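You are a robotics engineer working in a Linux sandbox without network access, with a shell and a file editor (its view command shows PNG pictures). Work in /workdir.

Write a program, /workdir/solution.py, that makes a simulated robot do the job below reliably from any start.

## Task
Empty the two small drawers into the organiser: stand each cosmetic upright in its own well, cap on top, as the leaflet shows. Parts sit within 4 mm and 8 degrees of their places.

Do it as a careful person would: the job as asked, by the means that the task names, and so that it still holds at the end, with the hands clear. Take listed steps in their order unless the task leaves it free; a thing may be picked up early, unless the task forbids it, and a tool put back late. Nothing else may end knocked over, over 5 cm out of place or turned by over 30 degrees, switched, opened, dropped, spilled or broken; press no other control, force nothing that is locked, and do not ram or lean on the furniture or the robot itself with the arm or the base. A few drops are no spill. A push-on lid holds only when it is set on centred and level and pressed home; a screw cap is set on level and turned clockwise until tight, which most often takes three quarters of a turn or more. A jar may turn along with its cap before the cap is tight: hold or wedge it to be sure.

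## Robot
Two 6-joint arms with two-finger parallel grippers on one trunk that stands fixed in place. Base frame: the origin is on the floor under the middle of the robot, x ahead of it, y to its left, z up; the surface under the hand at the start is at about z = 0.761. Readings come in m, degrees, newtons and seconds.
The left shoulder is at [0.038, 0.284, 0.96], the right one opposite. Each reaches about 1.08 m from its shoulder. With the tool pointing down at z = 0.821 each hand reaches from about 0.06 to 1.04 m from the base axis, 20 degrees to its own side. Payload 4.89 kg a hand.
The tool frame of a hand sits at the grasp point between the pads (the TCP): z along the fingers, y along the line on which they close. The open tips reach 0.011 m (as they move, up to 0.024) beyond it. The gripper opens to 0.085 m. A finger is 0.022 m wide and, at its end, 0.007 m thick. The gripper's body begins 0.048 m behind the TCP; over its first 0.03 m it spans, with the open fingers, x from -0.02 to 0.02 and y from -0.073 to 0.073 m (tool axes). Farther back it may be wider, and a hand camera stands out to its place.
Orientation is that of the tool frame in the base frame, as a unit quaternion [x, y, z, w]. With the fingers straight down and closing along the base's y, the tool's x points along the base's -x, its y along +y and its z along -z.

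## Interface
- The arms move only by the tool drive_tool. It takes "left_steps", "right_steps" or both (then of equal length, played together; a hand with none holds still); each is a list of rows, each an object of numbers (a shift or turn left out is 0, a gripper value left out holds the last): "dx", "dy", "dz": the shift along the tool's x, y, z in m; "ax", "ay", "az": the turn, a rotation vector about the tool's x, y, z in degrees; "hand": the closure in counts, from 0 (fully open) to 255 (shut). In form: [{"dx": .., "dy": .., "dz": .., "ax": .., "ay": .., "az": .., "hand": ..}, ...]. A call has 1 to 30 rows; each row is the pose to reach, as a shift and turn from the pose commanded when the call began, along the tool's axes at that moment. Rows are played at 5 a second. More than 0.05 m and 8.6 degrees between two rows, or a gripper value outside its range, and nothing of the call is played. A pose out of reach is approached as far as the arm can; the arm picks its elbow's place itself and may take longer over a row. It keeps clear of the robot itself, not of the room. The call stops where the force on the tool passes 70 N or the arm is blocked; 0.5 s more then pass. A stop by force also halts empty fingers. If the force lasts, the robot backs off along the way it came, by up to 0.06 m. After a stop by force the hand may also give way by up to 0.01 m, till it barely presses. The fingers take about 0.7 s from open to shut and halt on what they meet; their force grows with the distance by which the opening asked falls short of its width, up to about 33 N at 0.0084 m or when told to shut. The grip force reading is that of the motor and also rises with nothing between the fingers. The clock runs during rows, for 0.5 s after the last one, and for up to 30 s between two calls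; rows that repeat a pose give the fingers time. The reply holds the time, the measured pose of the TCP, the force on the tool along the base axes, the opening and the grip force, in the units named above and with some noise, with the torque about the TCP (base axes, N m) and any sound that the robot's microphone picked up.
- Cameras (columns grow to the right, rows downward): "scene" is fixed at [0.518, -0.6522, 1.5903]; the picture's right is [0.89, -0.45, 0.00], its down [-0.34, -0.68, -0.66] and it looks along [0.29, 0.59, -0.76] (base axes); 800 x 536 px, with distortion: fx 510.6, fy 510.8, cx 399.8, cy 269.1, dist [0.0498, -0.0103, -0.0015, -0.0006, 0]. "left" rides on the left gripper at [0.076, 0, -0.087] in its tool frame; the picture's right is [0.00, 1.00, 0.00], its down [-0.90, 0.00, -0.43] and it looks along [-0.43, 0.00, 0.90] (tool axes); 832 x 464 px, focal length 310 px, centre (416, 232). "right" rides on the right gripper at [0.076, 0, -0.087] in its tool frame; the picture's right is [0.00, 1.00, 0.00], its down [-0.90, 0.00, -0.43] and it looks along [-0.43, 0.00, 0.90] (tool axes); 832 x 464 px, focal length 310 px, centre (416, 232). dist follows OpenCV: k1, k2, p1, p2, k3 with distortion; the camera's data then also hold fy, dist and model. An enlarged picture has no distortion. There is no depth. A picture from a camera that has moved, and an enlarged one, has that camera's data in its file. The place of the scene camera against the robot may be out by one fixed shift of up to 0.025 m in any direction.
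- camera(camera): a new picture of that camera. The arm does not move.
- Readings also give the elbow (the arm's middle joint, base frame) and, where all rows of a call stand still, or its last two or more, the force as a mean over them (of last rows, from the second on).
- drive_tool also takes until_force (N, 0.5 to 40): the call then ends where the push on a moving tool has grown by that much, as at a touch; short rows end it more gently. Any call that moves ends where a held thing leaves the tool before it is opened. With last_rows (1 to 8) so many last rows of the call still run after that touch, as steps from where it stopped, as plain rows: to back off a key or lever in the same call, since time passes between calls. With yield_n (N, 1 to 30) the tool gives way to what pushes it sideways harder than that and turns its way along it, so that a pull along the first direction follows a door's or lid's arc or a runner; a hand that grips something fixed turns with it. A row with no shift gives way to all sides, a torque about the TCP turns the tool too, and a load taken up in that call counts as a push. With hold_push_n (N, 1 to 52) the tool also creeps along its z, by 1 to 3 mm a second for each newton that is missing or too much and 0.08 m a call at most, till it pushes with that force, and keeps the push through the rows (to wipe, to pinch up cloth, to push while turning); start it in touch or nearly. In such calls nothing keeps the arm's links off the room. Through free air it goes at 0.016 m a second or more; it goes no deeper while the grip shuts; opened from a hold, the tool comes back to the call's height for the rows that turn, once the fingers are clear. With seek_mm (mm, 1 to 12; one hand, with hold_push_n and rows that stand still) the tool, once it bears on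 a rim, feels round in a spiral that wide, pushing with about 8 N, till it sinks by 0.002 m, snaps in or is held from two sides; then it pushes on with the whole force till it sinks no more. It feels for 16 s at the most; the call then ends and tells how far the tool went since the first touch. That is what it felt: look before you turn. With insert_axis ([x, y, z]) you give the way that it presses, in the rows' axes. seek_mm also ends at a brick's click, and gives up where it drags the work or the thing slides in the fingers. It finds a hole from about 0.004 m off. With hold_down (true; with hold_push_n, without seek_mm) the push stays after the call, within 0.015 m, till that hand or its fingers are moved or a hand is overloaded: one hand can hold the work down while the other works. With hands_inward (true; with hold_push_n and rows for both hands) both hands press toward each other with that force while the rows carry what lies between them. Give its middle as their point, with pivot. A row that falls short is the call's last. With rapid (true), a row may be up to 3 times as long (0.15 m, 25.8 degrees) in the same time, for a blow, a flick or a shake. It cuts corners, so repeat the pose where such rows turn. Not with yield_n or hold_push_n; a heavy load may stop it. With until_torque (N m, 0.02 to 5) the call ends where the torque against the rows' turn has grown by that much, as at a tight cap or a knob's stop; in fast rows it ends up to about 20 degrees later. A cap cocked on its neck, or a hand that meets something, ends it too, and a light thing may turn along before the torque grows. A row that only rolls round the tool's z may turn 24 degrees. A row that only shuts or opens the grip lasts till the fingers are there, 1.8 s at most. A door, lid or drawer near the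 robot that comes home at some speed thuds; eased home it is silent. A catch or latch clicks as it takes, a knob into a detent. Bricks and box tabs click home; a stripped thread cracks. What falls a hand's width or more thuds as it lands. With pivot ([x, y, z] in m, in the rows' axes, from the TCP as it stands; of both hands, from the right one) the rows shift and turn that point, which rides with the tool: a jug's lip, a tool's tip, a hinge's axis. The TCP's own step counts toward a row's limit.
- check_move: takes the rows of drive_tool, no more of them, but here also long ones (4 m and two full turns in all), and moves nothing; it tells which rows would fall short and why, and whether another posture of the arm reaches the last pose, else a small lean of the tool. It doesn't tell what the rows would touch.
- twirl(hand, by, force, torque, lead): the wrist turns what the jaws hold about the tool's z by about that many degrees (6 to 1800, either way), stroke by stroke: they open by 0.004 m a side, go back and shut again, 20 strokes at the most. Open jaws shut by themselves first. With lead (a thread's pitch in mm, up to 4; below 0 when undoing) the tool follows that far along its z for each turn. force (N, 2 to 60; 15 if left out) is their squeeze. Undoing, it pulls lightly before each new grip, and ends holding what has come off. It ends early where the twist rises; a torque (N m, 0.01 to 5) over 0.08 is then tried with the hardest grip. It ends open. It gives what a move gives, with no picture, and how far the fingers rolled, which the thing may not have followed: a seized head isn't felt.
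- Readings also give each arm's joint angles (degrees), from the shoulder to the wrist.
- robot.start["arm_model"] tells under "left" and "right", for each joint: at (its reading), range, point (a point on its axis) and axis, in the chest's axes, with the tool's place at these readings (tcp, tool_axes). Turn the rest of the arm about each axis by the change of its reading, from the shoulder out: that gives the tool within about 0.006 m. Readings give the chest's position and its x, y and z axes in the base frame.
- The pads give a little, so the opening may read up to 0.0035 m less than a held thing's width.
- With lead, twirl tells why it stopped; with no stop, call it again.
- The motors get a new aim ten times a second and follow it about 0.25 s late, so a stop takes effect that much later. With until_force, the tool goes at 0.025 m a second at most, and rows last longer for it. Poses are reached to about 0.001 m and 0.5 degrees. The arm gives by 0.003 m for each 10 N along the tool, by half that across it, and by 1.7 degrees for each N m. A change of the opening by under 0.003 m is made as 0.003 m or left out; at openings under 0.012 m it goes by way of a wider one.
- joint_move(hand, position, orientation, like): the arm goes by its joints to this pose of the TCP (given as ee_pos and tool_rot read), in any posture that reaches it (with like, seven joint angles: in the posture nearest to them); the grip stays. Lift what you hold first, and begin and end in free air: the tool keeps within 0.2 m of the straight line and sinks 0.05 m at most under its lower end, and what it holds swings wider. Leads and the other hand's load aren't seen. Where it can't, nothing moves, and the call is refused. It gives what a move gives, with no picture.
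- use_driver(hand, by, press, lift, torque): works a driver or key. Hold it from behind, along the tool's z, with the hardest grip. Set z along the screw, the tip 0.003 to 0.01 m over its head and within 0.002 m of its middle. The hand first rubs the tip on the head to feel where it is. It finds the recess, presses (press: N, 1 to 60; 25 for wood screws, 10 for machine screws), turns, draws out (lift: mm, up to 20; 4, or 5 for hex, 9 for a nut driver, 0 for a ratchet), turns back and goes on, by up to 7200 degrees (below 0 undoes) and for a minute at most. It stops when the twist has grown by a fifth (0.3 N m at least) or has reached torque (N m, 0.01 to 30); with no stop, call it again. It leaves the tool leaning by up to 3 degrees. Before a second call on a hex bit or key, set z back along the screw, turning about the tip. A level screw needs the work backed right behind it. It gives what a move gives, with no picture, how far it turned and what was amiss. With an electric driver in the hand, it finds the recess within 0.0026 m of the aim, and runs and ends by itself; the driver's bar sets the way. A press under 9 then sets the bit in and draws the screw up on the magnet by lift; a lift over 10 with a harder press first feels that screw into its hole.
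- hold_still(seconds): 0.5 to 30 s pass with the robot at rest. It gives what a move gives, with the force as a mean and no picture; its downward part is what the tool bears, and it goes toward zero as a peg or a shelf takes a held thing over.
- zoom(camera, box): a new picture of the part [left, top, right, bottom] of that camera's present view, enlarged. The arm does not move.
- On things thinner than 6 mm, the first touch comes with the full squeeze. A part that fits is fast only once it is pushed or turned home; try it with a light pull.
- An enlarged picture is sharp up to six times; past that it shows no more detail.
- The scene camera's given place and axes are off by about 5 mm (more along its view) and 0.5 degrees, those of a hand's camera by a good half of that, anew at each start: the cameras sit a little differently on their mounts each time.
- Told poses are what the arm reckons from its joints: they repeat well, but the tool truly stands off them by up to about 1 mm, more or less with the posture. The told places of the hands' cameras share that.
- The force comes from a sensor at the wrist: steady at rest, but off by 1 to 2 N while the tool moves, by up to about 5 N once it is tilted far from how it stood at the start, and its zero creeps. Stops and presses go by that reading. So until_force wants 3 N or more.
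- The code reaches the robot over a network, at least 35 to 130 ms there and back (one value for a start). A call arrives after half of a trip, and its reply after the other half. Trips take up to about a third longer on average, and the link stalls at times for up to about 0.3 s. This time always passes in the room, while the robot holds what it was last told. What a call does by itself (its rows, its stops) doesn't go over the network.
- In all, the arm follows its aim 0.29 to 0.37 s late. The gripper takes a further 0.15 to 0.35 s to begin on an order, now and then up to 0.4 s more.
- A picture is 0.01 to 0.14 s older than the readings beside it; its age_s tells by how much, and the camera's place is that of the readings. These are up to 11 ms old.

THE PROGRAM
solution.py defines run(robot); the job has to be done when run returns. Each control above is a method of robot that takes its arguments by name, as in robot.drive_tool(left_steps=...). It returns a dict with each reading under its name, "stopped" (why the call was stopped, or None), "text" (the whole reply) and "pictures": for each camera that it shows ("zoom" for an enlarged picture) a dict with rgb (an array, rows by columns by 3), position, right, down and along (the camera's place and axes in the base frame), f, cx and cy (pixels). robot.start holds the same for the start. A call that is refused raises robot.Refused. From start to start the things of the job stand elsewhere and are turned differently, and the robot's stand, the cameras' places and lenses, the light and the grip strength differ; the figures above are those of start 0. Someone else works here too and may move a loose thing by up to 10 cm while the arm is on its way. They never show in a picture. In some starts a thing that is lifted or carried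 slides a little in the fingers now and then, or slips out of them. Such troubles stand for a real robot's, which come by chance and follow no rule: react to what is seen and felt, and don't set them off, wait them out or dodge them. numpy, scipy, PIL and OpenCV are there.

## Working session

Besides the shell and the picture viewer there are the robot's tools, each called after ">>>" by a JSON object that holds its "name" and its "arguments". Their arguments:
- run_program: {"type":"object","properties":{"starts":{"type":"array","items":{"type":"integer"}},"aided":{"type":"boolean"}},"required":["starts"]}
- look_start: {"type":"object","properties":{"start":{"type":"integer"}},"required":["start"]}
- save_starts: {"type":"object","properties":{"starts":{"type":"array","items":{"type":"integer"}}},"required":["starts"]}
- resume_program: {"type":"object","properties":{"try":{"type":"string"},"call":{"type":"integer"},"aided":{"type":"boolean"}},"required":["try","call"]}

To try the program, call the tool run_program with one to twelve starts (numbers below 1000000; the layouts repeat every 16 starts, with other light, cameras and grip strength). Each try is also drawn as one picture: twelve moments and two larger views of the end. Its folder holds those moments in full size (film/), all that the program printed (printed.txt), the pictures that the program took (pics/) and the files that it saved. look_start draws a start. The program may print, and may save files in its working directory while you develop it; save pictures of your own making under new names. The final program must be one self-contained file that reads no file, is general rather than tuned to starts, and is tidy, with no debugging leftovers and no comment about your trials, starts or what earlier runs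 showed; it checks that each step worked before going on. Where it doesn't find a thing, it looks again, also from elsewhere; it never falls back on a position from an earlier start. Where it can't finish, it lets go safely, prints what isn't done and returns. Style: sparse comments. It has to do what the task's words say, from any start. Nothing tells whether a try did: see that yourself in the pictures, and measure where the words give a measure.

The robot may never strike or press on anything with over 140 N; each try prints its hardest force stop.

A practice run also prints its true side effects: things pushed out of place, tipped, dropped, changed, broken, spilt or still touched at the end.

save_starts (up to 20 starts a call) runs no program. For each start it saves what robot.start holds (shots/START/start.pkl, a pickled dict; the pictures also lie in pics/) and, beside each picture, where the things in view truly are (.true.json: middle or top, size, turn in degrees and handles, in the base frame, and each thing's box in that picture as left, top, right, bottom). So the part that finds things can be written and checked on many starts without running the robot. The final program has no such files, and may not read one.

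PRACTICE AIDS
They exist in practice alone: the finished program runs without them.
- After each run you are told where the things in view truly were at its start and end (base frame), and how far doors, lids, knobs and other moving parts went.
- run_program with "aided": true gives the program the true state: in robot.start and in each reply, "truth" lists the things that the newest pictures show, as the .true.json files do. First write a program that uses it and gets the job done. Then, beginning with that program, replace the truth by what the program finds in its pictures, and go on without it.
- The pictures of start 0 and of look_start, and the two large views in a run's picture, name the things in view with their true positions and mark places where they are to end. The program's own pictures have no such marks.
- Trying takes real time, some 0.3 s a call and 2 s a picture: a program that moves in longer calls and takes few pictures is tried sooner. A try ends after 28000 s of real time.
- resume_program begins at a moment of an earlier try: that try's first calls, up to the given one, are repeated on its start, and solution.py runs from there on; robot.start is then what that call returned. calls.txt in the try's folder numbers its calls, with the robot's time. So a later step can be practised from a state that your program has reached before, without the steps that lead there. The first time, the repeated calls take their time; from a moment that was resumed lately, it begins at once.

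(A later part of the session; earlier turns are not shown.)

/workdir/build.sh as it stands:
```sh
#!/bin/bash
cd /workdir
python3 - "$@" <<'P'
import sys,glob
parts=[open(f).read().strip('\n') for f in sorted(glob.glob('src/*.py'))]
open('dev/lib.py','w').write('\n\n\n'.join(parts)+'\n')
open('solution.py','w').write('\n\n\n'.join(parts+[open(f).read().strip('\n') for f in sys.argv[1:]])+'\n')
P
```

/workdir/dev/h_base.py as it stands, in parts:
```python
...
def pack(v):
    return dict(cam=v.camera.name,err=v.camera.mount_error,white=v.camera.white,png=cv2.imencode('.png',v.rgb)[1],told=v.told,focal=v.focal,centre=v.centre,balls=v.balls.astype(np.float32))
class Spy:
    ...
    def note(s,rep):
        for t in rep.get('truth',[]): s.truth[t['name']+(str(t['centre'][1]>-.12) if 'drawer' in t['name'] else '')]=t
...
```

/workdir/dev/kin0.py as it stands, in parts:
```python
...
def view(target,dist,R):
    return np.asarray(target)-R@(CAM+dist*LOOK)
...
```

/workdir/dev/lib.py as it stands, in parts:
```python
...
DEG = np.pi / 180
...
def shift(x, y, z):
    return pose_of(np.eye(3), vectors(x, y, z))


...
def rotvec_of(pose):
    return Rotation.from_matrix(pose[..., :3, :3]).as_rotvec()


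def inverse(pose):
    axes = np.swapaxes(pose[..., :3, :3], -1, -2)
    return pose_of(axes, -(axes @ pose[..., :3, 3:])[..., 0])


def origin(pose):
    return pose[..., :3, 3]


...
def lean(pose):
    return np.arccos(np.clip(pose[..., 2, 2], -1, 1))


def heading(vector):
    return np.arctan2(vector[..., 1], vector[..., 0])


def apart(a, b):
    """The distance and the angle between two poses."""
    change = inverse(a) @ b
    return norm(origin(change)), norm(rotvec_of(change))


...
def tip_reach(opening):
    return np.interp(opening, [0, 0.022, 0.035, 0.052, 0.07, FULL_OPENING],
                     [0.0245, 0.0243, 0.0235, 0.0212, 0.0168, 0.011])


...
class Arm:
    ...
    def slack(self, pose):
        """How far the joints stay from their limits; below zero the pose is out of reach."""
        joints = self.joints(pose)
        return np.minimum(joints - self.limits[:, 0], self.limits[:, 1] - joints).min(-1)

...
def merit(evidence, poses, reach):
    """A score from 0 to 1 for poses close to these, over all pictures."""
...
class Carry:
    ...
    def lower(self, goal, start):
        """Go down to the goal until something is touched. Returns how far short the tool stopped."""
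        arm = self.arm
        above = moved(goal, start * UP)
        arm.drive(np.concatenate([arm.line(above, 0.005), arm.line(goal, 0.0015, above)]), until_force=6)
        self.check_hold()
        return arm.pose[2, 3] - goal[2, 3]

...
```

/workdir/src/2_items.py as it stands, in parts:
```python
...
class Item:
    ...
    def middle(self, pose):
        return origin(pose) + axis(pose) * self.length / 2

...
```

```bash
cd /workdir && cat src/8_*.py src/9_*.py; cat dev/h_base.py; cat dev/off.py; cat dev/t14.py; ls dev runs
```

```text
# ---------------------------------------------------------------- choosing how to hold a cosmetic

HOVER = 0.06
# How much wider than a cosmetic the fingers open.
WIDE, NARROW = 0.012, 0.007
Grips = namedtuple("Grips", "tools widths costs")
# The cosmetic's pose before and after a move, and the tool's pose in the cosmetic's frame.
Move = namedtuple("Move", "cost arm start end grip width spare to_well")

PALM_BALLS = np.vstack([BODY_BALLS, MM * np.array([(x, y, -37, 10) for x in (-12, 0, 12) for y in (-12, 12)])])


def pad_contact(item, tips, sideways):
    """For each pose of the fingertips: the width gripped, and which points of a pad touch."""
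    across, back = grid(np.linspace(-0.011, 0.011, 23), np.linspace(0, 0.036, 25))
    pad = apply(tips, vectors(across, 0, -back))
    off, height = norm(pad[..., :2]), pad[..., 2]
    thickest, full = np.zeros(len(tips)), np.zeros(height.shape)
    for part in item.shape:
        wide, thick = np.where(sideways[:, None], part.half[::-1], part.half).T[..., None]
        curve = np.maximum(off - wide + part.rounding, 0)
        inside = np.minimum(height - part.low, part.high - height)
        here = thick - part.rounding + np.sqrt(np.maximum(part.rounding ** 2 - curve ** 2, 0))
        thickest = np.maximum(thickest, (here * (inside > -0.003) * (off < wide)).max(1))
        full = np.maximum(full, thick * (inside > 0.002) * (curve < 0.0008))
    touch = (full >= thickest[:, None] - 1e-6) & (full > 0)
    return 2 * full.max(1), np.ma.array(height, mask=~touch), np.ma.array(back + 0 * height, mask=~touch)


@lru_cache(None)
def grips_of(item):
    """Firm grips on a cosmetic, with the hand on its -x side or, for an oblong one, also on its -y side."""
    bites = np.unique(np.minimum([item.half[0] - 0.004, item.half[0] - 0.0022, 0.011, 0.016], 0.016))
    slope, flip, height, bite, spin = grid(np.r_[0, 15:160:10] * DEG, (0, np.pi),
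                                           np.arange(0.006, item.length, 0.004), bites, (0, np.pi / 2)[:2 - item.round])
    tips = yaw(spin) @ moved(pitch(np.pi - slope) @ yaw(flip), vectors(bite - 0.011 * np.abs(np.cos(slope)), 0, height))
    widths, heights, backs = pad_contact(item, tips, spin > 0)
    tools = tips @ shift(0, 0, -tip_reach(widths))
    span, middle = (heights.max(1) - heights.min(1)).filled(0), heights.mean(1).filled(0)
    costs = (40 * np.maximum(0.02 - span, 0) + 60 * np.maximum(0.011 - bite, 0)
             + 12 * np.abs(middle - 0.55 * item.shape[0].high) + 0.2 * (flip > 0) * np.sin(slope)
             + (not item.round) * (middle > item.shape[0].high))
    good = ((span > 0.009) & (backs.mean(1).filled(1) < 0.018)
            & (clearance(place_balls(tools, PALM_BALLS), item.solids(np.eye(4))) > 0.004))
    return Grips(tools[good], widths[good], costs[good])


@lru_cache(None)
def closing_balls(width, spare):
    closed = finger_balls(width)
    return np.vstack([finger_balls(width + spare), closed[closed[:, 3] < 0.004]])


def room(arm, tools, fingers, solids, floors):
    """The least gap round the hand at each pose; the fingertips alone may come close to a floor."""
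    fingers = place_balls(tools, fingers)
    rest = np.concatenate([place_balls(tools, BODY_BALLS), arm.link_balls(tools)], -2) + [0, 0, 0, 0.005]
    gaps = np.minimum(clearance(fingers, solids, 0.012), clearance(rest, solids + floors, 0.012))
    return np.where(clearance(fingers, floors, 0.012) > 0.001, gaps, -1)


class Holds:
    """The cost of each grip and spin by which an arm could hold a cosmetic at one pose."""

    def __init__(self, cell, arm, item, pose, spare):
        self.arm, self.item, self.spare, self.grips = arm, item, spare, grips_of(item)
        other = cell.other(arm)
        self.solids, self.floors = cell.table.obstacles(item) + other.solids(cell.rest[other]), cell.table.floors()
        if item.round and np.sin(lean(pose)) > 0.1:
            pose = unspun(pose, pitch(np.pi / 2))
        self.poses = pose @ yaw(np.arange(0, 360, 15 if item.round else 180) * DEG)
        self.tools = self.poses @ self.grips.tools[:, None]
        sound = (self.tools[..., 2, 2] < -0.25) & (np.abs(self.tools[..., 2, 1]) < 0.6)
        tools = self.tools[sound]
        slack = np.minimum(arm.slack(tools), arm.slack(moved(tools, HOVER * UP)))
        swing, roll = arm.joints(tools).T[4:]
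        costs = (0.8 * np.exp(-np.maximum(slack, 0) / (10 * DEG)) + 0.3 * np.cos(swing) ** 2 + 0.03 * np.abs(roll)
                 + np.abs(tools[:, 2, 1]) + (1 + tools[:, 2, 2]) ** 2)
        across = arm.inward * origin(inverse(cell.table.organiser) @ pose)[1] > 0.13
        self.costs = np.full(sound.shape, np.inf)
        self.costs[sound] = np.where(slack > 0, costs + 2 * across, np.inf)
        self.checked = np.isinf(self.costs)

    def check(self, other_costs):
        """Add the cost of tight room to the most promising holds that still lack it."""
        promise = np.where(self.checked, np.inf, self.costs + other_costs[:, None])
        chosen = np.argsort(promise, None)[:min(120, np.isfinite(promise).sum())]
        if not len(chosen):
            return
        chosen = np.unravel_index(chosen, promise.shape)
        fingers = np.array([closing_balls(width, self.spare) for width in self.grips.widths[chosen[0]]])
        gaps = np.ones(len(fingers))
        for rise in (0, 0.012, 0.032, HOVER):
            free = gaps > 0.001
            if free.any():
                solids = self.solids + (self.item.solids(self.poses[0]) if rise == HOVER else [])
                tools = moved(self.tools[chosen][free], rise * UP)
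                gaps[free] = np.minimum(gaps[free], room(self.arm, tools, fingers[free], solids, self.floors))
        self.costs[chosen] += np.where(gaps > 0.001, 2.5 * np.exp(-np.abs(gaps) / 0.0025), np.inf)
        self.checked[chosen] = True


def cheapest_move(start, end, limit, to_well):
    grips = start.grips
    while True:
        first, last = start.costs.min(1), end.costs.min(1)
        totals = grips.costs + first + last
        grip = totals.argmin()
        if totals[grip] >= limit:
            return None
        a, b = start.costs[grip].argmin(), end.costs[grip].argmin()
        if start.checked[grip, a] and end.checked[grip, b]:
            return Move(totals[grip], start.arm, start.poses[a], end.poses[b], grips.tools[grip],
                        grips.widths[grip], start.spare, to_well)
        start.check(grips.costs + last)
        end.check(grips.costs + start.costs.min(1))


def stopovers(table, item):
    """Poses on the board in front of the organiser in which the cosmetic can be put down."""
    ways = item.resting(12)
    ways = ways[ways[:, 2, 2] > -0.5] if item.round else ways[np.abs(ways[:, 2, 0]) > 0.5]
    ways = moved(ways, -axis(ways) * item.length / 2)
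    places = table.region((-0.165, -0.19, -0.14), (0, 0.04, -0.04, 0.08, -0.08), [0.01])
    gaps = distance_to(places, table.obstacles(item), 0.08)
    return table.put(item, moved(ways, places[gaps.argmax()]))


def plan(cell, item):
    """The first move on the cheapest way to the well, by way of the board if the grip has to change."""
    poses = [cell.table.where[item], cell.table.seat(item), *stopovers(cell.table, item)]
    between = range(2, len(poses))
    ways = [(0, 1)] + [(0, a, 1) for a in between]
    long_ways = [(0, a, b, 1) for a in between for b in between if a != b]

    @lru_cache(None)
    def holds(arm, place, spare):
        return Holds(cell, arm, item, poses[place], NARROW if place == 1 else spare)

    for options, spare in ((ways, WIDE), (ways, NARROW), (long_ways, NARROW)):
        best, limit = None, np.inf
        for way in options:
            moves, cost = [], len(way)
            for a, b in zip(way, way[1:]):
                choice = [cheapest_move(holds(arm, a, spare), holds(arm, b, spare), limit - cost, b == 1)
                          for arm in cell.arms]
                if not any(choice):
                    break
                moves.append(min(filter(None, choice), key=lambda move: move.cost))
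                cost += moves[-1].cost
            else:
                best, limit = moves[0], cost
        if best:
            return best
    raise Trouble("there is no room to take hold of it")
# ---------------------------------------------------------------- the job

SQUEEZE = 0.01


class Carry:
    """One move of one cosmetic, from reaching for it to letting go."""

    def __init__(self, cell, item, move):
        self.cell, self.table, self.item, self.move, self.arm = cell, cell.table, item, move, move.arm
        self.held = inverse(move.grip)

    def holding(self):
        return self.arm.asked < self.move.width and self.arm.opening > self.arm.asked + 0.003

    def check_hold(self):
        self.table.where[self.item] = self.arm.pose @ self.held
        if not self.holding():
            raise Trouble("it is not in the fingers")

    def reach(self):
        """Go above the cosmetic and look. True if it still lies as the move was planned for."""
        cell, arm, item, move = self.cell, self.arm, self.item, self.move
        cell.travel(cell.other(arm), cell.rest[cell.other(arm)], FULL_OPENING)
        cell.travel(arm, moved(move.start @ move.grip, HOVER * UP), move.width + move.spare)
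        if not cell.confirm(item, move.start, [cell.camera[arm], cell.scene]):
            raise Trouble("it is no longer where it was")
        distance, angle = apart(move.start, item.like(self.table.where[item], move.start))
        return distance < 0.003 and angle < 3 * DEG

    def take(self):
        arm, move = self.arm, self.move
        goal = self.item.like(self.table.where[self.item], move.start) @ move.grip
        above = moved(goal, (HOVER - 0.005) * UP)
        arm.drive(np.concatenate([arm.line(above), arm.line(goal, 0.004, above)]), until_force=6)
        if apart(arm.pose, goal)[0] > 0.003:
            raise Trouble("the fingers met something on the way down")
        arm.set_opening(move.width - SQUEEZE)
        if not -0.0045 < arm.opening - move.width < 0.002:
            arm.set_opening(move.width + move.spare)
            raise Trouble("the fingers did not close on it squarely")
        arm.drive(arm.line(moved(goal, HOVER * UP), 0.01))
        self.check_hold()

    def bring(self, pose):
        self.cell.travel(self.arm, pose @ inverse(self.held), load=self.item.balls(self.held), item=self.item)
        self.check_hold()

    def measure(self, at_well):
        """See how the cosmetic sits in the fingers."""
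        arm, item = self.arm, self.item
        expected = arm.pose @ self.held
        views = self.cell.well_views(item, expected) if at_well else self.cell.close_ups(item, expected, self.cell.cameras)
        evidence = self.table.evidence(item, views, item.middle(expected))

        def off_centre(poses):
            local = inverse(arm.pose) @ poses
            return 0.005 * ((item.middle(local)[:, 1] / 0.0015) ** 2 + (local[:, 1, 2] / (1.5 * DEG)) ** 2)

        finds = [refine(evidence, expected, np.repeat(spread, 3), reaches, off_centre) for spread, reaches in (
            ((0.0015, 1.5 * DEG), (0.001, 0.0004)), ((0.005, 8 * DEG), (0.003, 0.001, 0.0004)))]
        pose, score = max(finds, key=lambda find: find.merit)
        if score < 0.4:
            raise Trouble("it cannot be made out in the fingers")
        self.held = inverse(arm.pose) @ pose
        return pose

    def lower(self, goal, start):
        """Go down to the goal until something is touched. Returns how far short the tool stopped."""
        arm = self.arm
        above = moved(goal, start * UP)
        arm.drive(np.concatenate([arm.line(above, 0.005), arm.line(goal, 0.0015, above)]), until_force=6)
        self.check_hold()
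        return arm.pose[2, 3] - goal[2, 3]

    def insert(self):
        arm, item = self.arm, self.item
        seat = self.move.end
        self.bring(moved(seat, (WELL_DEPTH + 0.025) * UP))
        for _ in range(6):
            seen = self.measure(at_well=True)
            seat = item.like(self.table.seat(item), seen)
            goal = moved(seat, MM * UP) @ inverse(self.held)
            if arm.slack(goal) < -3 * DEG:
                raise Trouble("it has turned too far in the fingers")
            aligned = norm((origin(seen) - origin(seat))[:2]) < 0.004 and apart(seen, seat)[1] < 4 * DEG
            if aligned and self.lower(goal, WELL_DEPTH + 0.005) < 0.008:
                return
            arm.drive(arm.line(moved(goal, (WELL_DEPTH + 0.012) * UP), 0.005), until_force=8)
            self.check_hold()
        raise Trouble("it would not go into its well")

    def set_down(self, pose):
        self.bring(moved(pose, 0.03 * UP))
        self.measure(at_well=False)
        self.lower(self.item.like(pose, self.arm.pose @ self.held) @ inverse(self.held), 0.008)

    def let_go(self):
        arm = self.arm
        arm.set_opening(self.move.width + (NARROW if self.move.to_well else self.move.spare))
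        arm.drive(arm.line(moved(arm.pose, HOVER * UP), 0.01))

    def do(self):
        self.take()
        if self.move.to_well:
            self.insert()
        else:
            self.set_down(self.move.end)
        self.let_go()


def stow(cell, item):
    table = cell.table
    for _ in range(8):
        if item not in table.where:
            cell.search(item)
        carry = Carry(cell, item, plan(cell, item))
        if carry.reach():
            carry.do()
            if carry.move.to_well:
                table.where[item] = table.seat(item)
                return


def run(robot):
    cell = Cell(robot)
    cell.find_organiser()
    cell.map_table()
    for item in ITEMS:
        stow(cell, item)
    for arm in cell.arms:
        cell.travel(arm, cell.rest[arm], FULL_OPENING)
import pickle, time
np.set_printoptions(precision=2,suppress=True,linewidth=170)
def pack(v):
    return dict(cam=v.camera.name,err=v.camera.mount_error,white=v.camera.white,png=cv2.imencode('.png',v.rgb)[1],told=v.told,focal=v.focal,centre=v.centre,balls=v.balls.astype(np.float32))
class Spy:
    def __init__(s,r): s.r=r; s.start=r.start; s.Refused=r.Refused; s.truth={}; s.note(r.start)
    def note(s,rep):
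        for t in rep.get('truth',[]): s.truth[t['name']+(str(t['centre'][1]>-.12) if 'drawer' in t['name'] else '')]=t
    def __getattr__(s,n):
        def f(**k):
            rep=getattr(s.r,n)(**k); s.note(rep); return rep
        return f
import sys,pickle,json,time,glob; sys.path.insert(0,'/workdir/dev')
from lib import *
import lib
np.set_printoptions(precision=2,suppress=True,linewidth=170)
class Cam:
    def __init__(s,d): s.name=d['cam']; s.mount_error=d['err']; s.white=np.float32(d['white']); s.arm=None if s.name=='scene' else s.name; s.mount_doubt=np.repeat([0.003, 0.3 * DEG] if s.arm else [0.015, 0.5 * DEG], 3)
def unpack(L,cams=None):
    cams={} if cams is None else cams; V=[]
    for d in L:
        v=View.__new__(View); v.camera=cams.setdefault(d['cam'],Cam(d)); v.rgb=cv2.imdecode(d['png'],1) if 'png' in d else cv2.imread(d['file'])[...,::-1].copy(); v.balls=d['balls'].astype(float)
        v.told,v.focal,v.centre=d['told'],d['focal'],d['centre']; v.size=np.array(v.rgb.shape[1::-1]); v.mount(); V.append(v)
    return V
def dots(im,px,col,r=1):
    for u in px.reshape(-1,2):
        if np.abs(u).max()<5000: cv2.circle(im,(int(u[0]*16),int(u[1]*16)),int(16*r),col,-1,cv2.LINE_AA,4)
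def bgr(v): return v.rgb[...,::-1].copy()
def tile(T,cols,size=None,name='m.png'):
    if size: T=[cv2.resize(t,size,interpolation=cv2.INTER_AREA) for t in T]
    T=list(T)
    while len(T)%cols: T.append(np.zeros_like(T[0]))
    cv2.imwrite('/workdir/'+name,np.vstack([np.hstack(T[i:i+cols]) for i in range(0,len(T),cols)]))
def wire(im,v,solid,col=(0,255,0),k=1):
    c=np.array(list(product((-1,1),repeat=3)),float); P=(v.project(apply(solid.pose,c*solid.half))+.5)*k-.5
    for i in range(8):
        for j in range(i):
            if np.abs(c[i]-c[j]).sum()==2 and np.abs(P[[i,j]]).max()<9000: cv2.line(im,tuple((P[i]*16).astype(int).tolist()),tuple((P[j]*16).astype(int).tolist()),col,1,cv2.LINE_AA,4)
def big(v,k): return cv2.resize(bgr(v),None,fx=k,fy=k,interpolation=cv2.INTER_CUBIC)
def true_pose(item,t):
    if t['tilt']>60: R=yaw((t['yaw']+90)*DEG)@pitch(t['tilt']*DEG)
    else: R=yaw((t['yaw']+90)*DEG)
    return moved(R,np.array(t['centre'])-axis(R)*item.length/2)
def draw_item(im,v,item,pose,k=1,col=(0,255,0),off=(0,0)):
    eyes=apply(inverse(pose[None]),v.eye[None]); op=[p.solid(np.eye(4),.3*MM,p.taper) for p in item.looks if p.colour!='glass']
    for p in item.looks:
        P=edge_marks(p,eyes)[0]; P=P[~hidden(P,eyes,op)]
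        dots(im,(v.project(apply(pose,P))+.5-off)*k-.5,col,1)
def crop_item(v,item,pose,n=300,draw=True):
    c=v.project(item.middle(pose)); h=max(.06*v.scale(item.middle(pose)),10); k=n/2/h; o=c-h
    im=cv2.warpAffine(bgr(v),np.array([[k,0,(.5-o[0])*k-.5],[0,k,(.5-o[1])*k-.5]]),(n,n),flags=cv2.INTER_CUBIC)
    if draw: draw_item(im,v,item,pose,k,off=o)
    return im
class FakeRobot:
    def __init__(s,n): s.start=pickle.load(open(f'/workdir/shots/{n%16}/start.pkl','rb'))
def fake_cell(n,org):
    c=Cell.__new__(Cell); r=c.robot=FakeRobot(n); c.arms=[Arm(r,'left'),Arm(r,'right')]; c.scene=Camera(r,'scene'); c.camera={a:Camera(r,a.side,a) for a in c.arms}
    c.table=tb=Table(org); c.rest={}
    for a in c.arms:
        o=c.other(a); o.pose=moved(pitch(np.pi),[.5,-.5*o.inward,1.1])
        c.rest[a]=c.viewpoint(a,tb.spot(-0.02,0,0.04),0.48,30*DEG,bearing=heading(org[:3,0])+a.inward*58*DEG)
    for a in c.arms: a.pose=c.rest[a]
    return c
def describe(m):
    g=m.grip; tip=origin(g@shift(0,0,tip_reach(m.width))); a=m.arm
    return f"{a.side[0]} c{m.cost:.2f} b{np.arccos(-g[2,2])/DEG:.0f}{'f' if g[1,1]<-.5 else ''} h{tip[2]*1e3:.0f} e{tip[0]*1e3:.0f} w{m.width*1e3:.0f} sl{a.slack(m.start@g)/DEG:.0f},{a.slack(m.end@g)/DEG:.0f} r{a.joints(m.start@g)[5]/DEG:.0f},{a.joints(m.end@g)[5]/DEG:.0f} {'W' if m.to_well else 'S'}"
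from off import *
for n in map(int,sys.argv[2:]):
    D=pickle.load(open(glob.glob(f'runs/00[67]_start{n}/survey.pkl')[0],'rb')); org=D['org']; tr=D['truth']; c=fake_cell(n,org); tb=c.table
    for a in c.arms: tb.drawers[a]=find_drawer(unpack(D[a.side])[:2],org,-a.inward)[0]
    tb.furniture=leaflet_solids(find_leaflet(unpack(D['leaf']),org)[0])
    for it in ITEMS: tb.where[it]=tb.put(it,true_pose(it,tr[it.name]))
    for it in ITEMS[2],ITEMS[4]: tb.where[it]=tb.locate(it,unpack(D['left']),origin(tb.drawers[c.arms[0]]))[0].pose
    print('---',n,origin(org))
    for it in ITEMS:
        t0=time.time(); s=it.name[:6]
        try:
            for k in range(4):
                m=plan(c,it); s+=' | '+describe(m); a=m.arm; c.other(a).pose=c.rest[c.other(a)]
                h=moved(m.start@m.grip,HOVER*UP); R1=c.route(a,h,.085 if a.pose is c.rest[a] else .05); a.pose=h
                R=c.route(a,moved(m.end@m.grip,(.045 if m.to_well else .03)*UP),m.width,it.balls(inverse(m.grip)),it); a.pose=moved(m.end@m.grip,HOVER*UP)
                s+=f' rows {len(R1)},{len(R)} top {(it.lowest(R@inverse(m.grip)).max()-org[2,3])*1e3:.0f}'
                tb.where[it]=m.end
                if m.to_well: break
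        except Trouble as e: s+=' TROUBLE '+str(e); tb.where[it]=tb.seat(it)
        if sys.argv[1]=='all' or it.name[:3] in sys.argv[1] or 'TROUBLE' in s: print(s,f'{time.time()-t0:.1f}s',flush=True)
dev:
ed.py
fitorg.py
fitorg2.py
g.py
g2.py
g3.py
g4.py
h_base.py
h_close.py
h_collect.py
kin0.py
lib.py
off.py
org3.pkl
org3b.pkl
t0.py
t1.py
t10.py
t11.py
t12.py
t13.py
t14.py
t15.py
t2.py
t3.py
t4.py
t5.py
t6.py
t7.py
t8.py
t9.py

runs:
002_start3
003_start3
004_start3
005_start3
006_start2
006_start6
007_start17
007_start19
007_start20
007_start21
007_start23
007_start24
007_start25
007_start26
007_start27
007_start28
007_start30
007_start31
008_start17
008_start23
008_start27
008_start28
```

```bash
cd /workdir && cat > dev/h_log.py <<'E'
import traceback
T0=[0]; SPY=[None]; DUMP=[]
def say(*a): print(f'[{T0[0]:6.1f}]',*a,flush=True)
class Log(Spy):
    def __getattr__(s,n):
        def f(**k):
            rep=getattr(s.r,n)(**k); s.note(rep); T0[0]=rep.get('time_s',T0[0])
            if rep.get('stopped'): say('   STOP',n,{a:b for a,b in k.items() if 'steps' not in a},rep['stopped'])
            for l in rep['text'].split('\n'):
                if 'sound' in l.lower() or 'heard' in l.lower(): say('   SOUND',l)
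            return rep
        return f
def describe(m):
    g=m.grip; tip=origin(g@shift(0,0,tip_reach(m.width))); a=m.arm
    return f"{a.side[0]} c{m.cost:.2f} b{np.arccos(-g[2,2])/DEG:.0f}{'f' if g[1,1]<-.5 else ''} h{tip[2]*1e3:.0f} e{tip[0]*1e3:.0f} w{m.width*1e3:.0f} sp{m.spare*1e3:.0f} sl{a.slack(m.start@g)/DEG:.0f},{a.slack(m.end@g)/DEG:.0f} {'W' if m.to_well else 'S'}"
def versus(item,pose):
    t=SPY[0].truth.get(item.name)
    if not t: return f'at {item.middle(pose)*1e3} lean {lean(pose)/DEG:.1f}'
    return f"err {(item.middle(pose)-t['centre'])*1e3} lean {lean(pose)/DEG:.1f}/{t['tilt']}"
def wrap(cls,name,after=None,before=None):
    old=getattr(cls,name)
    def f(s,*a,**k):
        pre=before(s,*a,**k) if before else None
        try: r=old(s,*a,**k)
        except Trouble as e: say('  TROUBLE in',name,e); raise
        if after: after(s,r,pre,*a,**k)
        return r
    setattr(cls,name,f)
def dump(tag,table,item,views,**k):
    n=len(DUMP); DUMP.append(0)
    pickle.dump(dict(item=item.name,views=[dict(pack(v),pose=v.pose,png=cv2.imencode('.jpg',v.rgb,[1,96])[1]) for v in views],org=table.organiser,drawers=list(table.drawers.values()),where={i.name:p for i,p in table.where.items()},truth=SPY[0].truth.get(item.name),**k),open(f'd{n:03d}_{tag}_{item.name[:3]}.pkl','wb'))
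    return n
def a_locate(s,r,pre,item,views,near):
    if CONF[0]:
        n=dump('loc',s,item,views,near=near,finds=[tuple(f) for f in r]); say('  locate',n,item.name,[v.camera.name for v in views],[round(f.merit,2) for f in r],versus(item,r[0].pose) if r else '')
CONF=[0]; EV=[None]
wrap(Table,'locate',a_locate)
wrap(Table,'evidence',lambda s,r,pre,item,views,near:EV.__setitem__(0,(views,r)))
wrap(Cell,'confirm',lambda *a:CONF.__setitem__(0,0),lambda *a:CONF.__setitem__(0,1))
wrap(Cell,'find_organiser',lambda s,r,p:say('organiser',origin(s.table.organiser)*1e3,heading(s.table.organiser[:3,0])/DEG))
def a_ident(s,r,p,items,st):
    for i in items: say(' ',i.name,versus(i,s.table.where[i]) if i in s.table.where else 'MISSING')
wrap(Cell,'identify',a_ident)
wrap(Cell,'search',None,lambda s,i:say('SEARCH',i.name))
wrap(Carry,'reach',lambda s,r,p:say('  reach',r),lambda s:say(s.item.name,describe(s.move)))
wrap(Carry,'take',lambda s,r,p:say(f'  took {s.arm.opening*1e3:.1f} F',s.arm.force))
wrap(Carry,'bring')
def a_measure(s,r,pre,at_well):
    d=inverse(pre)@s.held; n=dump('mea',s.table,s.item,EV[0][0],pose=r,tool=s.arm.pose,held=pre)
    say('  measure',n,[v.camera.name for v in EV[0][0]],f'm {merit(EV[0][1],r[None],0.0007)(r[None])[0]:.2f}','change',origin(d)*1e3,rotvec_of(d)/DEG,versus(s.item,r),f'w {s.arm.opening*1e3:.1f}')
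wrap(Carry,'measure',a_measure,lambda s,at_well:s.held)
wrap(Carry,'lower',lambda s,r,p,goal,*a:say(f'  lower short {r*1e3:.1f} xy',(origin(s.arm.pose)-origin(goal))[:2]*1e3,'F',s.arm.force))
wrap(Carry,'let_go',lambda s,r,p:say(f'  let go {s.arm.opening*1e3:.1f}'))
_reg=register
def register(view,org,doubt,solids=()):
    r=_reg(view,org,doubt,solids)
    if doubt[0]<.005 and (r[2]<.7 or apart(org,r[0])[0]>.0012): say('    reg',view.camera.name,origin(inverse(org)@r[0])*1e3,f'{r[2]:.2f} of',r[1][3])
    return r
_run=run
def run(robot):
    SPY[0]=Log(robot)
    try: _run(SPY[0])
    except Exception: say(traceback.format_exc())
    say('END')
E
./build.sh dev/h_base.py dev/h_log.py && python3 dev/t14.py min 2
```

```text
--- 2 [ 0.9  -0.15  0.77]
mint n | l c1.95 b125 h10 e2 w24 sl3,56 r25,1 S rows 18,15 top 74 | r c1.03 b55 h46 e2 w15 sl34,52 r26,-3 W rows 17,20 top 99 2.1s
```

>>> {"name": "run_program", "arguments": {"starts": [1,7], "aided": true}}

```text
start 1: the program ran to its end; ended at 329 s after 157 calls; force stops 0; side effects: none; picture: runs/009_start1/film.png
truly, at the start (base frame, m): cosmetics organiser middle [0.916, -0.074, 0.789], turned -85.0 degrees; banana lip balm middle [0.806, -0.356, 0.775], turned -81.0 degrees; blueberry lip balm middle [0.751, 0.257, 0.775], turned -88.0 degrees; melon lip balm middle [0.761, 0.111, 0.775], turned -80.0 degrees; brick lipstick middle [0.802, -0.285, 0.775], turned -91.0 degrees; lilac nail varnish middle [0.95, -0.42, 0.805], turned -115.0 degrees; mint nail varnish middle [0.848, 0.206, 0.805], turned -69.0 degrees; apricot nail varnish middle [0.816, -0.432, 0.805], turned -65.0 degrees; musk oil roller middle [0.759, 0.182, 0.776], turned -84.0 degrees; lime roll-on middle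 [0.945, -0.345, 0.811], turned -115.0 degrees; lotus cologne middle [0.923, -0.272, 0.775], turned -83.0 degrees; vetiver cologne middle [0.888, 0.121, 0.775], turned -87.0 degrees; night cream jar middle [0.885, 0.271, 0.788], turned -40.0 degrees; small drawer middle [0.81, 0.189, 0.784], turned -85.0 degrees; checked cloth middle [0.936, 0.469, 0.758], its own corners [[0.844, 0.348, 0.758], [1.049, 0.369, 0.758], [1.024, 0.581, 0.76], [0.817, 0.557, 0.757]], 98% lying open
truly, at the end (base frame, m): cosmetics organiser middle [0.917, -0.074, 0.789], turned -85.0 degrees; banana lip balm middle [0.806, -0.356, 0.775], turned -81.0 degrees; blueberry lip balm middle [0.751, 0.257, 0.775], turned -88.0 degrees; melon lip balm middle [0.761, 0.111, 0.775], turned -80.0 degrees; brick lipstick middle [0.802, -0.285, 0.775], turned -91.0 degrees; lilac nail varnish middle [0.908, 0.006, 0.82], turned -95.0 degrees; mint nail varnish middle [0.914, -0.049, 0.82], turned -91.0 degrees; apricot nail varnish middle [0.816, -0.432, 0.805], turned -65.0 degrees; musk oil roller middle [0.759, 0.182, 0.776], turned -83.0 degrees; lime roll-on middle [0.963, 0.011, 0.841], turned -106.0 degrees; lotus cologne middle [0.968, -0.043, 0.845], turned -86.0 degrees; vetiver cologne middle [0.973, -0.097, 0.845], turned -86.0 degrees; night cream jar middle [0.979, -0.151, 0.818], turned -17.0 degrees; small drawer middle [0.81, 0.189, 0.784], turned -85.0 degrees; grey work board middle [0.839, -0.082, 0.758], turned -85.0 degrees; small drawer middle [0.86, -0.353, 0.784], turned -85.0 degrees
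truly, parts that move: upper vanity chest drawer slides from 0 (shut) to 150 (open) mm: 0 at the start, 0 to 0 on the way, 0 at the end; lower vanity chest drawer slides from 0 (shut) to 150 (open) mm: 0 at the start, 0 to 0 on the way, 0 at the end
lower short -0.2 xy [0.42 0.41] F [-0.3 -0.1 -0.9]
[ 222.8]   let go 43.9
[ 222.8] vetiver cologne r c1.14 b55 h50 e0 w32 sp12 sl32,44 W
[ 230.5]   locate 14 vetiver cologne ['right', 'scene'] [0.59, 0.58, 0.55, 0.54, 0.49] err [-2.64 -1.74  3.81] lean 90.0/90
[ 230.5]   reach True
[ 239.4]   took 31.9 F [ 0.8  0.1 -2.3]
[ 244.1]   measure 15 ['scene', 'left', 'right'] m 0.62 change [ 3.59  2.06 -0.05] [1.64 0.81 3.46] err [-1.16  0.98  0.14] lean 1.9/1 w 31.9
[ 246.4]   measure 16 ['scene', 'left', 'right'] m 0.60 change [-0.1  -0.37  0.01] [-0.27 -0.17 -2.  ] err [-1.75  0.96 -0.69] lean 0.1/1 w 31.9
[ 252.0]   lower short 0.3 xy [0.09 0.06] F [-0.6  0.3  1.3]
[ 256.0]   let go 39.1
[ 256.0] mint nail varnish l c0.55 b25 h42 e1 w15 sp12 sl61,35 W
[ 262.7]   locate 17 mint nail varnish ['left'] [0.69, 0.54] err [-0.76 -0.79 -0.42] lean 0.0/0
[ 262.7]   reach True
[ 271.1]   took 15.1 F [-0.8 -1.1 -0.5]
[ 273.8]   measure 18 ['left', 'right'] m 0.60 change [-0.22  1.33  0.29] [0.7  0.64 0.  ] err [-1.06  1.22  0.9 ] lean 0.9/0 w 15.1
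[ 279.4]   lower short 0.0 xy [-0.02 -0.11] F [-0.9 -0.8  0. ]
[ 283.4]   let go 22.1
[ 283.4] lilac nail varnish r c0.55 b25 h42 e1 w15 sp12 sl53,41 W
[ 290.4]   locate 19 lilac nail varnish ['right', 'scene'] [0.62, 0.44, 0.42, 0.41, 0.39] err [-0.18  1.66 -0.42] lean 0.0/0
[ 290.4]   reach True
[ 299.0]   took 15.1 F [-0.6  0.1 -0.4]
[ 304.0]   measure 20 ['scene', 'left', 'right'] m 0.55 change [ 0.51 -0.38 -0.14] [-0.38 -0.23 -0.04] err [-0.17  0.36 -0.51] lean 0.5/1 w 15.1
[ 309.9]   lower short -0.2 xy [0.2  0.14] F [0.1 0.3 0.3]
[ 313.9]   let go 22.1
[ 313.9] musk oil roller l c1.28 b65 h58 e4 w18 sp12 sl33,27 W
[ 321.5]   locate 21 musk oil roller ['left'] [0.7, 0.66, 0.58, 0.56, 0.43] err [-1.3   0.01 -0.42] lean 90.0/90
[ 321.5]   reach True
[ 329.3]   TROUBLE in take the fingers did not close on it squarely
[ 329.3] Traceback (most recent call last):
  File "solution.py", line 1719, in run
    try: _run(SPY[0])
         ~~~~^^^^^^^^
  File "solution.py", line 1639, in run
    stow(cell, item)
    ~~~~^^^^^^^^^^^^
  File "solution.py", line 1628, in stow
    carry.do()
    ~~~~~~~~^^
  File "solution.py", line 1613, in do
    self.take()
    ~~~~~~~~~^^
  File "solution.py", line 1681, in f
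    try: r=old(s,*a,**k)
           ~~~^^^^^^^^^^
  File "solution.py", line 1550, in take
    raise Trouble("the fingers did not close on it squarely")
<run_path>.Trouble: the fingers did not close on it squarely

[ 329.3] END

start 7: the program ran to its end; ended at 232 s after 113 calls; force stops 0; side effects: drawer board is still touched; picture: runs/009_start7/film.png
truly, at the start (base frame, m): cosmetics organiser middle [0.9, -0.078, 0.803], turned -94.0 degrees; banana lip balm middle [0.744, -0.337, 0.789], turned -90.0 degrees; blueberry lip balm middle [0.792, 0.276, 0.789], turned -97.0 degrees; melon lip balm middle [0.777, 0.13, 0.789], turned -89.0 degrees; brick lipstick middle [0.753, -0.266, 0.789], turned -100.0 degrees; lilac nail varnish middle [0.876, -0.424, 0.819], turned -124.0 degrees; mint nail varnish middle [0.952, 0.23, 0.819], turned -69.0 degrees; apricot nail varnish middle [0.742, -0.414, 0.819], turned -74.0 degrees; musk oil roller middle [0.788, 0.201, 0.79], turned -93.0 degrees; lime roll-on middle [0.884, -0.35, 0.825], turned -124.0 degrees; lotus cologne middle [0.874, -0.274, 0.789], turned -92.0 degrees; vetiver cologne middle [0.905, 0.119, 0.789], turned -96.0 degrees; night cream jar middle [0.892, 0.275, 0.802], turned -125.0 degrees; small drawer middle [0.798, -0.343, 0.798], turned -94.0 degrees; small drawer middle [0.839, 0.199, 0.798], turned -94.0 degrees; grey work board middle [0.823, -0.072, 0.772], turned -94.0 degrees
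truly, at the end (base frame, m): cosmetics organiser middle [0.9, -0.078, 0.803], turned -94.0 degrees; banana lip balm middle [0.744, -0.337, 0.789], turned -90.0 degrees; blueberry lip balm middle [0.792, 0.276, 0.789], turned -97.0 degrees; melon lip balm middle [0.777, 0.13, 0.789], turned -89.0 degrees; brick lipstick middle [0.753, -0.266, 0.789], turned -100.0 degrees; lilac nail varnish middle [0.876, -0.424, 0.819], turned -124.0 degrees; mint nail varnish middle [0.952, 0.23, 0.819], turned -69.0 degrees; apricot nail varnish middle [0.742, -0.414, 0.819], turned -74.0 degrees; musk oil roller middle [0.788, 0.201, 0.79], turned -93.0 degrees; lime roll-on middle [0.961, -0.001, 0.855], turned -54.0 degrees; lotus cologne middle [0.956, -0.054, 0.859], turned -94.0 degrees; vetiver cologne middle [0.736, -0.066, 0.784], turned -120.0 degrees; night cream jar middle [0.948, -0.164, 0.832], turned 165.0 degrees; grey work board middle [0.823, -0.072, 0.772], turned -94.0 degrees; small drawer middle [0.839, 0.199, 0.798], turned -94.0 degrees; small drawer middle [0.798, -0.343, 0.798], turned -94.0 degrees
truly, parts that move: upper vanity chest drawer slides from 0 (shut) to 150 (open) mm: 0 at the start, 0 to 0 on the way, 0 at the end; lower vanity chest drawer slides from 0 (shut) to 150 (open) mm: 0 at the start, 0 to 0 on the way, 0 at the end
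ean 0.5/0 w 43.7
[ 182.7]    STOP drive_tool {'until_force': 6} stopped in row 13 (left hand): the force on the tool changed by as much as was asked; the commanded pose now lies on the row's line, as far along as the tool got
[ 182.7]   lower short 17.9 xy [0.22 0.41] F [0.7 0.  0.7]
[ 184.3]   measure 10 ['left', 'right'] m 0.65 change [ 1.3   0.54 -0.36] [ 0.14 -0.58 -0.  ] err [-0.59  0.53  0.65] lean 0.4/1 w 43.7
[ 189.6]   lower short -0.1 xy [ 0.02 -0.49] F [0.7 0.1 0.4]
[ 193.7]   let go 50.4
[ 193.7] vetiver cologne l c0.33 b105 h42 e4 w32 sp12 sl49,56 S
[ 199.4]   locate 11 vetiver cologne ['left', 'scene'] [0.65, 0.65, 0.52, 0.52, 0.51] err [ 0.04  0.29 -0.32] lean 90.0/90
[ 199.4]   reach True
[ 208.4]   took 31.9 F [-0.7  0.2 -1.4]
[ 211.7]   measure 12 ['scene', 'left', 'right'] m 0.70 change [ 0.59 -0.22  1.48] [-0.08  0.11 -1.97] err [ 0.01 -0.52  0.04] lean 89.9/90 w 31.9
[ 214.7]    STOP drive_tool {'until_force': 6} stopped in row 8 (left hand): the force on the tool changed by as much as was asked; the commanded pose now lies on the row's line, as far along as the tool got
[ 214.7]   lower short 10.0 xy [ 0.15 -0.93] F [0.2 0.2 0.5]
[ 218.6]   let go 43.9
[ 218.6] vetiver cologne r c0.94 b55 h54 e10 w32 sp12 sl35,46 W
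[ 226.2]   locate 13 vetiver cologne ['right'] [0.72, 0.71, 0.57, 0.54, 0.49] err [ -2.74   1.31 -10.  ] lean 90.0/90
[ 226.2]   reach False
[ 226.2] vetiver cologne r c1.14 b55 h50 e0 w32 sp12 sl37,47 W
[ 228.0]   locate 14 vetiver cologne ['right'] [0.71, 0.71, 0.58, 0.49, 0.44] err [ -2.25   0.52 -10.  ] lean 90.0/90
[ 228.0]   reach True
[ 232.3]    STOP drive_tool {'until_force': 6} stopped in row 16 (right hand): the force on the tool changed by as much as was asked; the commanded pose now lies on the row's line, as far along as the tool got
[ 232.3]   TROUBLE in take the fingers met something on the way down
[ 232.3] Traceback (most recent call last):
  File "solution.py", line 1719, in run
    try: _run(SPY[0])
         ~~~~^^^^^^^^
  File "solution.py", line 1639, in run
    stow(cell, item)
    ~~~~^^^^^^^^^^^^
  File "solution.py", line 1628, in stow
    carry.do()
    ~~~~~~~~^^
  File "solution.py", line 1613, in do
    self.take()
    ~~~~~~~~~^^
  File "solution.py", line 1681, in f
    try: r=old(s,*a,**k)
           ~~~^^^^^^^^^^
  File "solution.py", line 1546, in take
    raise Trouble("the fingers met something on the way down")
<run_path>.Trouble: the fingers met something on the way down

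[ 232.3] END
```

```bash
cd /workdir && head -62 runs/009_start1/printed.txt | cut -c1-200; echo ------; head -52 runs/009_start7/printed.txt | cut -c1-200
```

```text
[  39.1] organiser [915.48 -73.9  760.58] 5.24503001360295
[  55.0]   locate 0 mint nail varnish ['left'] [0.58, 0.44, 0.39, 0.38, 0.35] err [-0.76 -0.21 -0.42] lean 0.0/0
[  55.0]   locate 1 musk oil roller ['left'] [0.69, 0.59, 0.57, 0.55, 0.51] err [-0.64  0.72  0.58] lean 90.0/90
[  55.0]   lotus cologne err [-1.83  0.43 -0.42] lean 90.0/90
[  55.0]   lime roll-on err [-0.61  0.95  0.08] lean 0.0/0
[  55.0]   night cream jar err [-0.46  0.54  0.08] lean 0.0/0
[  55.0]   vetiver cologne err [-0.76 -0.02 -0.42] lean 90.0/90
[  55.0]   mint nail varnish err [-0.76 -0.21 -0.42] lean 0.0/0
[  55.0]   lilac nail varnish err [-0.5   0.88 -0.42] lean 0.0/0
[  55.0]   musk oil roller err [-0.64  0.72  0.58] lean 90.0/90
[  55.0]   apricot nail varnish err [-0.97  0.54 -0.42] lean 0.0/0
[  55.0]   blueberry lip balm err [-0.42  0.78 -0.12] lean 90.0/90
[  55.0]   banana lip balm err [-1.35  0.69 -0.12] lean 90.0/90
[  55.0]   brick lipstick err [-0.8   0.51 -0.22] lean 90.0/90
[  55.0]   melon lip balm err [-1.68  0.57 -0.12] lean 90.0/90
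[  55.0] lotus cologne r c0.41 b105 h38 e4 w32 sp12 sl52,59 S
[  82.4]   locate 2 lotus cologne ['right', 'scene'] [0.67, 0.64, 0.58, 0.56, 0.48] err [-1.47  0.25 -0.42] lean 90.0/90
[  82.4]   reach True
[  91.2]   took 31.9 F [ 0.  -0.1 -1.2]
[  94.6]   measure 3 ['scene', 'left', 'right'] m 0.60 change [0.46 0.13 0.4 ] [ 0.53  0.03 -2.29] err [-0.17  0.91 -0.47] lean 89.9/90 w 31.9
[  98.3]   lower short 0.0 xy [ 0.55 -0.61] F [-0.2  0.5  0.2]
[ 102.4]   let go 43.9
[ 102.4] lotus cologne r c0.76 b55 h38 e0 w32 sp12 sl37,41 W
[ 105.1]   locate 4 lotus cologne ['right', 'scene'] [0.56, 0.51, 0.5, 0.45, 0.43] err [-16.82   8.4   44.5 ] lean 0.0/90
[ 105.1]   reach False
[ 105.1] lotus cologne r c0.44 b25 h50 e1 w32 sp12 sl51,28 W
[ 112.2]   locate 5 lotus cologne ['right', 'scene'] [0.6, 0.57, 0.55, 0.55, 0.54] err [-4.15 -1.04  4.  ] lean 90.0/90
[ 112.2]   reach False
[ 112.2] lotus cologne r c0.75 b55 h38 e0 w32 sp12 sl38,41 W
[ 117.4]   locate 6 lotus cologne ['right', 'scene'] [0.52, 0.52, 0.47, 0.44, 0.4] err [-2.15  0.32  4.  ] lean 90.0/90
[ 117.4]   reach True
[ 126.1]   took 31.9 F [ 0.5  0.2 -1.9]
[ 130.9]   measure 7 ['scene', 'left', 'right'] m 0.61 change [3.32 0.92 1.27] [0.52 0.96 0.57] err [-1.1   1.44 -0.74] lean 1.1/0 w 31.9
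[ 137.0]   lower short 0.2 xy [-0.23 -0.08] F [-0.7  0.8  0.8]
[ 141.2]   let go 38.9
[ 141.2] lime roll-on r c0.89 b45 h78 e8 w44 sp12 sl55,39 W
[ 145.3]   locate 8 lime roll-on ['right', 'scene'] [0.76] err [-0.45  1.09  0.08] lean 0.0/0
[ 145.3]   reach True
[ 153.9]   took 43.7 F [-0.8  0.2 -0.5]
[ 158.5]   measure 9 ['scene', 'left', 'right'] m 0.70 change [0.04 0.18 0.13] [ 0.59 -0.17 -0.  ] err [-1.26  0.92  0.78] lean 1.0/1 w 43.7
[ 164.4]   lower short -0.2 xy [-0.07 -0.55] F [-0.4  0.6  0.8]
[ 168.4]   let go 50.4
[ 168.4] night cream jar l c1.36 b55 h38 e5 w44 sp12 sl27,14 W
[ 175.3]   locate 10 night cream jar ['left'] [0.51, 0.42, 0.4, 0.35, 0.33] err [-2.23  1.79  0.08] lean 0.0/0
[ 175.3]   reach True
[ 183.8]   took 43.2 F [-1.4 -0.7 -2.6]
[ 188.8]     reg left [ 0.69 -0.92 -0.98] 0.92 of 59
[ 188.8]   measure 11 ['left'] m 0.74 change [-0.14 -0.12 -0.36] [-0.91  3.13 -0.02] err [-0.74  0.53 -1.19] lean 3.1/0 w 43.2
[ 194.1]   lower short 0.5 xy [ 0.21 -0.09] F [-2.1 -0.6 -1.4]
[ 198.1]   let go 50.4
[ 198.1] vetiver cologne l c0.34 b105 h42 e4 w32 sp12 sl50,53 S
[ 203.4]   locate 12 vetiver cologne ['left'] [0.64, 0.48, 0.45] err [-1.74  0.2  -0.42] lean 90.0/90
[ 203.4]   reach True
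[ 211.8]   took 31.9 F [-0.1  0.7 -0.7]
[ 215.1]   measure 13 ['scene', 'left', 'right'] m 0.68 change [-0.34 -0.24  1.03] [-0.28  0.68 -3.29] err [-0.58 -0.14  0.11] lean 90.7/90 w 31.9
[ 218.8]   lower short -0.2 xy [0.42 0.41] F [-0.3 -0.1 -0.9]
[ 222.8]   let go 43.9
[ 222.8] vetiver cologne r c1.14 b55 h50 e0 w32 sp12 sl32,44 W
[ 230.5]   locate 14 vetiver cologne ['right', 'scene'] [0.59, 0.58, 0.55, 0.54, 0.49] err [-2.64 -1.74  3.81] lean 90.0/90
[ 230.5]   reach True
[ 239.4]   took 31.9 F [ 0.8  0.1 -2.3]
[ 244.1]   measure 15 ['scene', 'left', 'right'] m 0.62 change [ 3.59  2.06 -0.05] [1.64 0.81 3.46] err [-1.16  0.98  0.14] lean 1.9/1 w 31.9
------
[  38.6] organiser [900.25 -78.35 774.68] -4.322761465570611
[  55.1]   locate 0 mint nail varnish ['scene', 'left', 'right'] [0.64, 0.37] err [-0.21 -0.23 -0.32] lean 0.0/0
[  55.1]   locate 1 musk oil roller ['scene', 'left'] [0.71, 0.71, 0.71, 0.61, 0.61] err [-0.51  0.03  0.68] lean 90.0/90
[  55.1]   lotus cologne err [-0.5   0.03 -0.32] lean 90.0/90
[  55.1]   lime roll-on err [0.36 0.4  0.18] lean 0.0/0
[  55.1]   night cream jar err [-0.01  0.44  0.18] lean 0.0/0
[  55.1]   vetiver cologne err [-0.35  0.24 -0.32] lean 90.0/90
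[  55.1]   mint nail varnish err [-0.21 -0.23 -0.32] lean 0.0/0
[  55.1]   lilac nail varnish err [ 0.97 -0.52 -0.32] lean 0.0/0
[  55.1]   musk oil roller err [-0.51  0.03  0.68] lean 90.0/90
[  55.1]   apricot nail varnish err [-0.16 -0.24 -0.32] lean 0.0/0
[  55.1]   blueberry lip balm err [ 0.32  0.31 -0.02] lean 90.0/90
[  55.1]   banana lip balm err [ 0.09 -0.37 -0.02] lean 90.0/90
[  55.1]   brick lipstick err [-0.29 -0.37 -0.12] lean 90.0/90
[  55.1]   melon lip balm err [-0.04  0.47 -0.02] lean 90.0/90
[  55.1] lotus cologne r c0.41 b105 h42 e4 w32 sp12 sl58,58 S
[  85.8]   locate 2 lotus cologne ['right', 'scene'] [0.67, 0.66, 0.51, 0.5, 0.5] err [-0.95  0.69 -0.32] lean 90.0/90
[  85.8]   reach True
[  95.3]   took 31.9 F [-0.5 -0.7  1.3]
[  98.7]   measure 3 ['left', 'right'] m 0.57 change [ 0.12 -0.36  1.51] [0.11 0.67 3.85] err [ 1.06 -1.06 -0.44] lean 90.7/90 w 31.9
[ 101.0]    STOP drive_tool {'until_force': 6} stopped in row 6 (right hand): the force on the tool changed by as much as was asked; the commanded pose now lies on the row's line, as far along as the 
[ 101.0]   lower short 11.1 xy [ 0.53 -0.06] F [-0.3  0.   1.9]
[ 105.1]   let go 43.9
[ 105.1] lotus cologne r c0.56 b55 h38 e5 w32 sp12 sl39,42 W
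[ 107.9]   locate 4 lotus cologne ['right'] [0.62, 0.58, 0.57, 0.44, 0.4] err [0.09 0.41 1.1 ] lean 90.1/90
[ 107.9]   reach True
[ 116.3]   took 31.9 F [-1.3  0.2 -3. ]
[ 121.1]   measure 5 ['scene', 'left', 'right'] m 0.65 change [ 2.63 -1.96 -1.12] [-1.1  -0.22 -1.96] err [ 0.05 -0.78 -0.26] lean 1.2/0 w 31.9
[ 127.2]   lower short -0.3 xy [ 0.68 -0.26] F [-1.1 -1.6  6.9]
[ 130.9]   let go 39.1
[ 130.9] lime roll-on r c0.79 b35 h66 e2 w44 sp12 sl64,19 W
[ 134.8]   locate 6 lime roll-on ['right', 'scene'] [0.78] err [-0.15  0.27  0.18] lean 0.0/0
[ 134.8]   reach True
[ 143.3]   took 42.7 F [-1.2 -1.2  3.6]
[ 147.7]   measure 7 ['scene', 'left', 'right'] m 0.71 change [-1.59 -0.07 -0.75] [ 0.08  0.54 -0.  ] err [ 0.46 -0.91  0.04] lean 0.6/0 w 42.7
[ 153.8]   lower short 0.3 xy [ 0.36 -0.23] F [-0.8 -1.   2.9]
[ 157.9]   let go 50.9
[ 157.9] night cream jar l c0.99 b45 h34 e8 w44 sp12 sl41,15 W
[ 165.9]   locate 8 night cream jar ['left'] [0.81, 0.48, 0.47] err [-0.53  0.01  0.18] lean 0.0/0
[ 165.9]   reach True
[ 174.1]   took 43.7 F [-0.6  0.1 -1.1]
[ 179.2]   measure 9 ['left'] m 0.60 change [-1.08 -0.07  0.67] [ 0.42 -0.29  0.04] err [-1.69  0.57  0.96] lean 0.5/0 w 43.7
[ 182.7]    STOP drive_tool {'until_force': 6} stopped in row 13 (left hand): the force on the tool changed by as much as was asked; the commanded pose now lies on the row's line, as far along as the 
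[ 182.7]   lower short 17.9 xy [0.22 0.41] F [0.7 0.  0.7]
[ 184.3]   measure 10 ['left', 'right'] m 0.65 change [ 1.3   0.54 -0.36] [ 0.14 -0.58 -0.  ] err [-0.59  0.53  0.65] lean 0.4/1 w 43.7
[ 189.6]   lower short -0.1 xy [ 0.02 -0.49] F [0.7 0.1 0.4]
[ 193.7]   let go 50.4
[ 193.7] vetiver cologne l c0.33 b105 h42 e4 w32 sp12 sl49,56 S
[ 199.4]   locate 11 vetiver cologne ['left', 'scene'] [0.65, 0.65, 0.52, 0.52, 0.51] err [ 0.04  0.29 -0.32] lean 90.0/90
[ 199.4]   reach True
[ 208.4]   took 31.9 F [-0.7  0.2 -1.4]
[ 211.7]   measure 12 ['scene', 'left', 'right'] m 0.70 change [ 0.59 -0.22  1.48] [-0.08  0.11 -1.97] err [ 0.01 -0.52  0.04] lean 89.9/90 w 31.9
```

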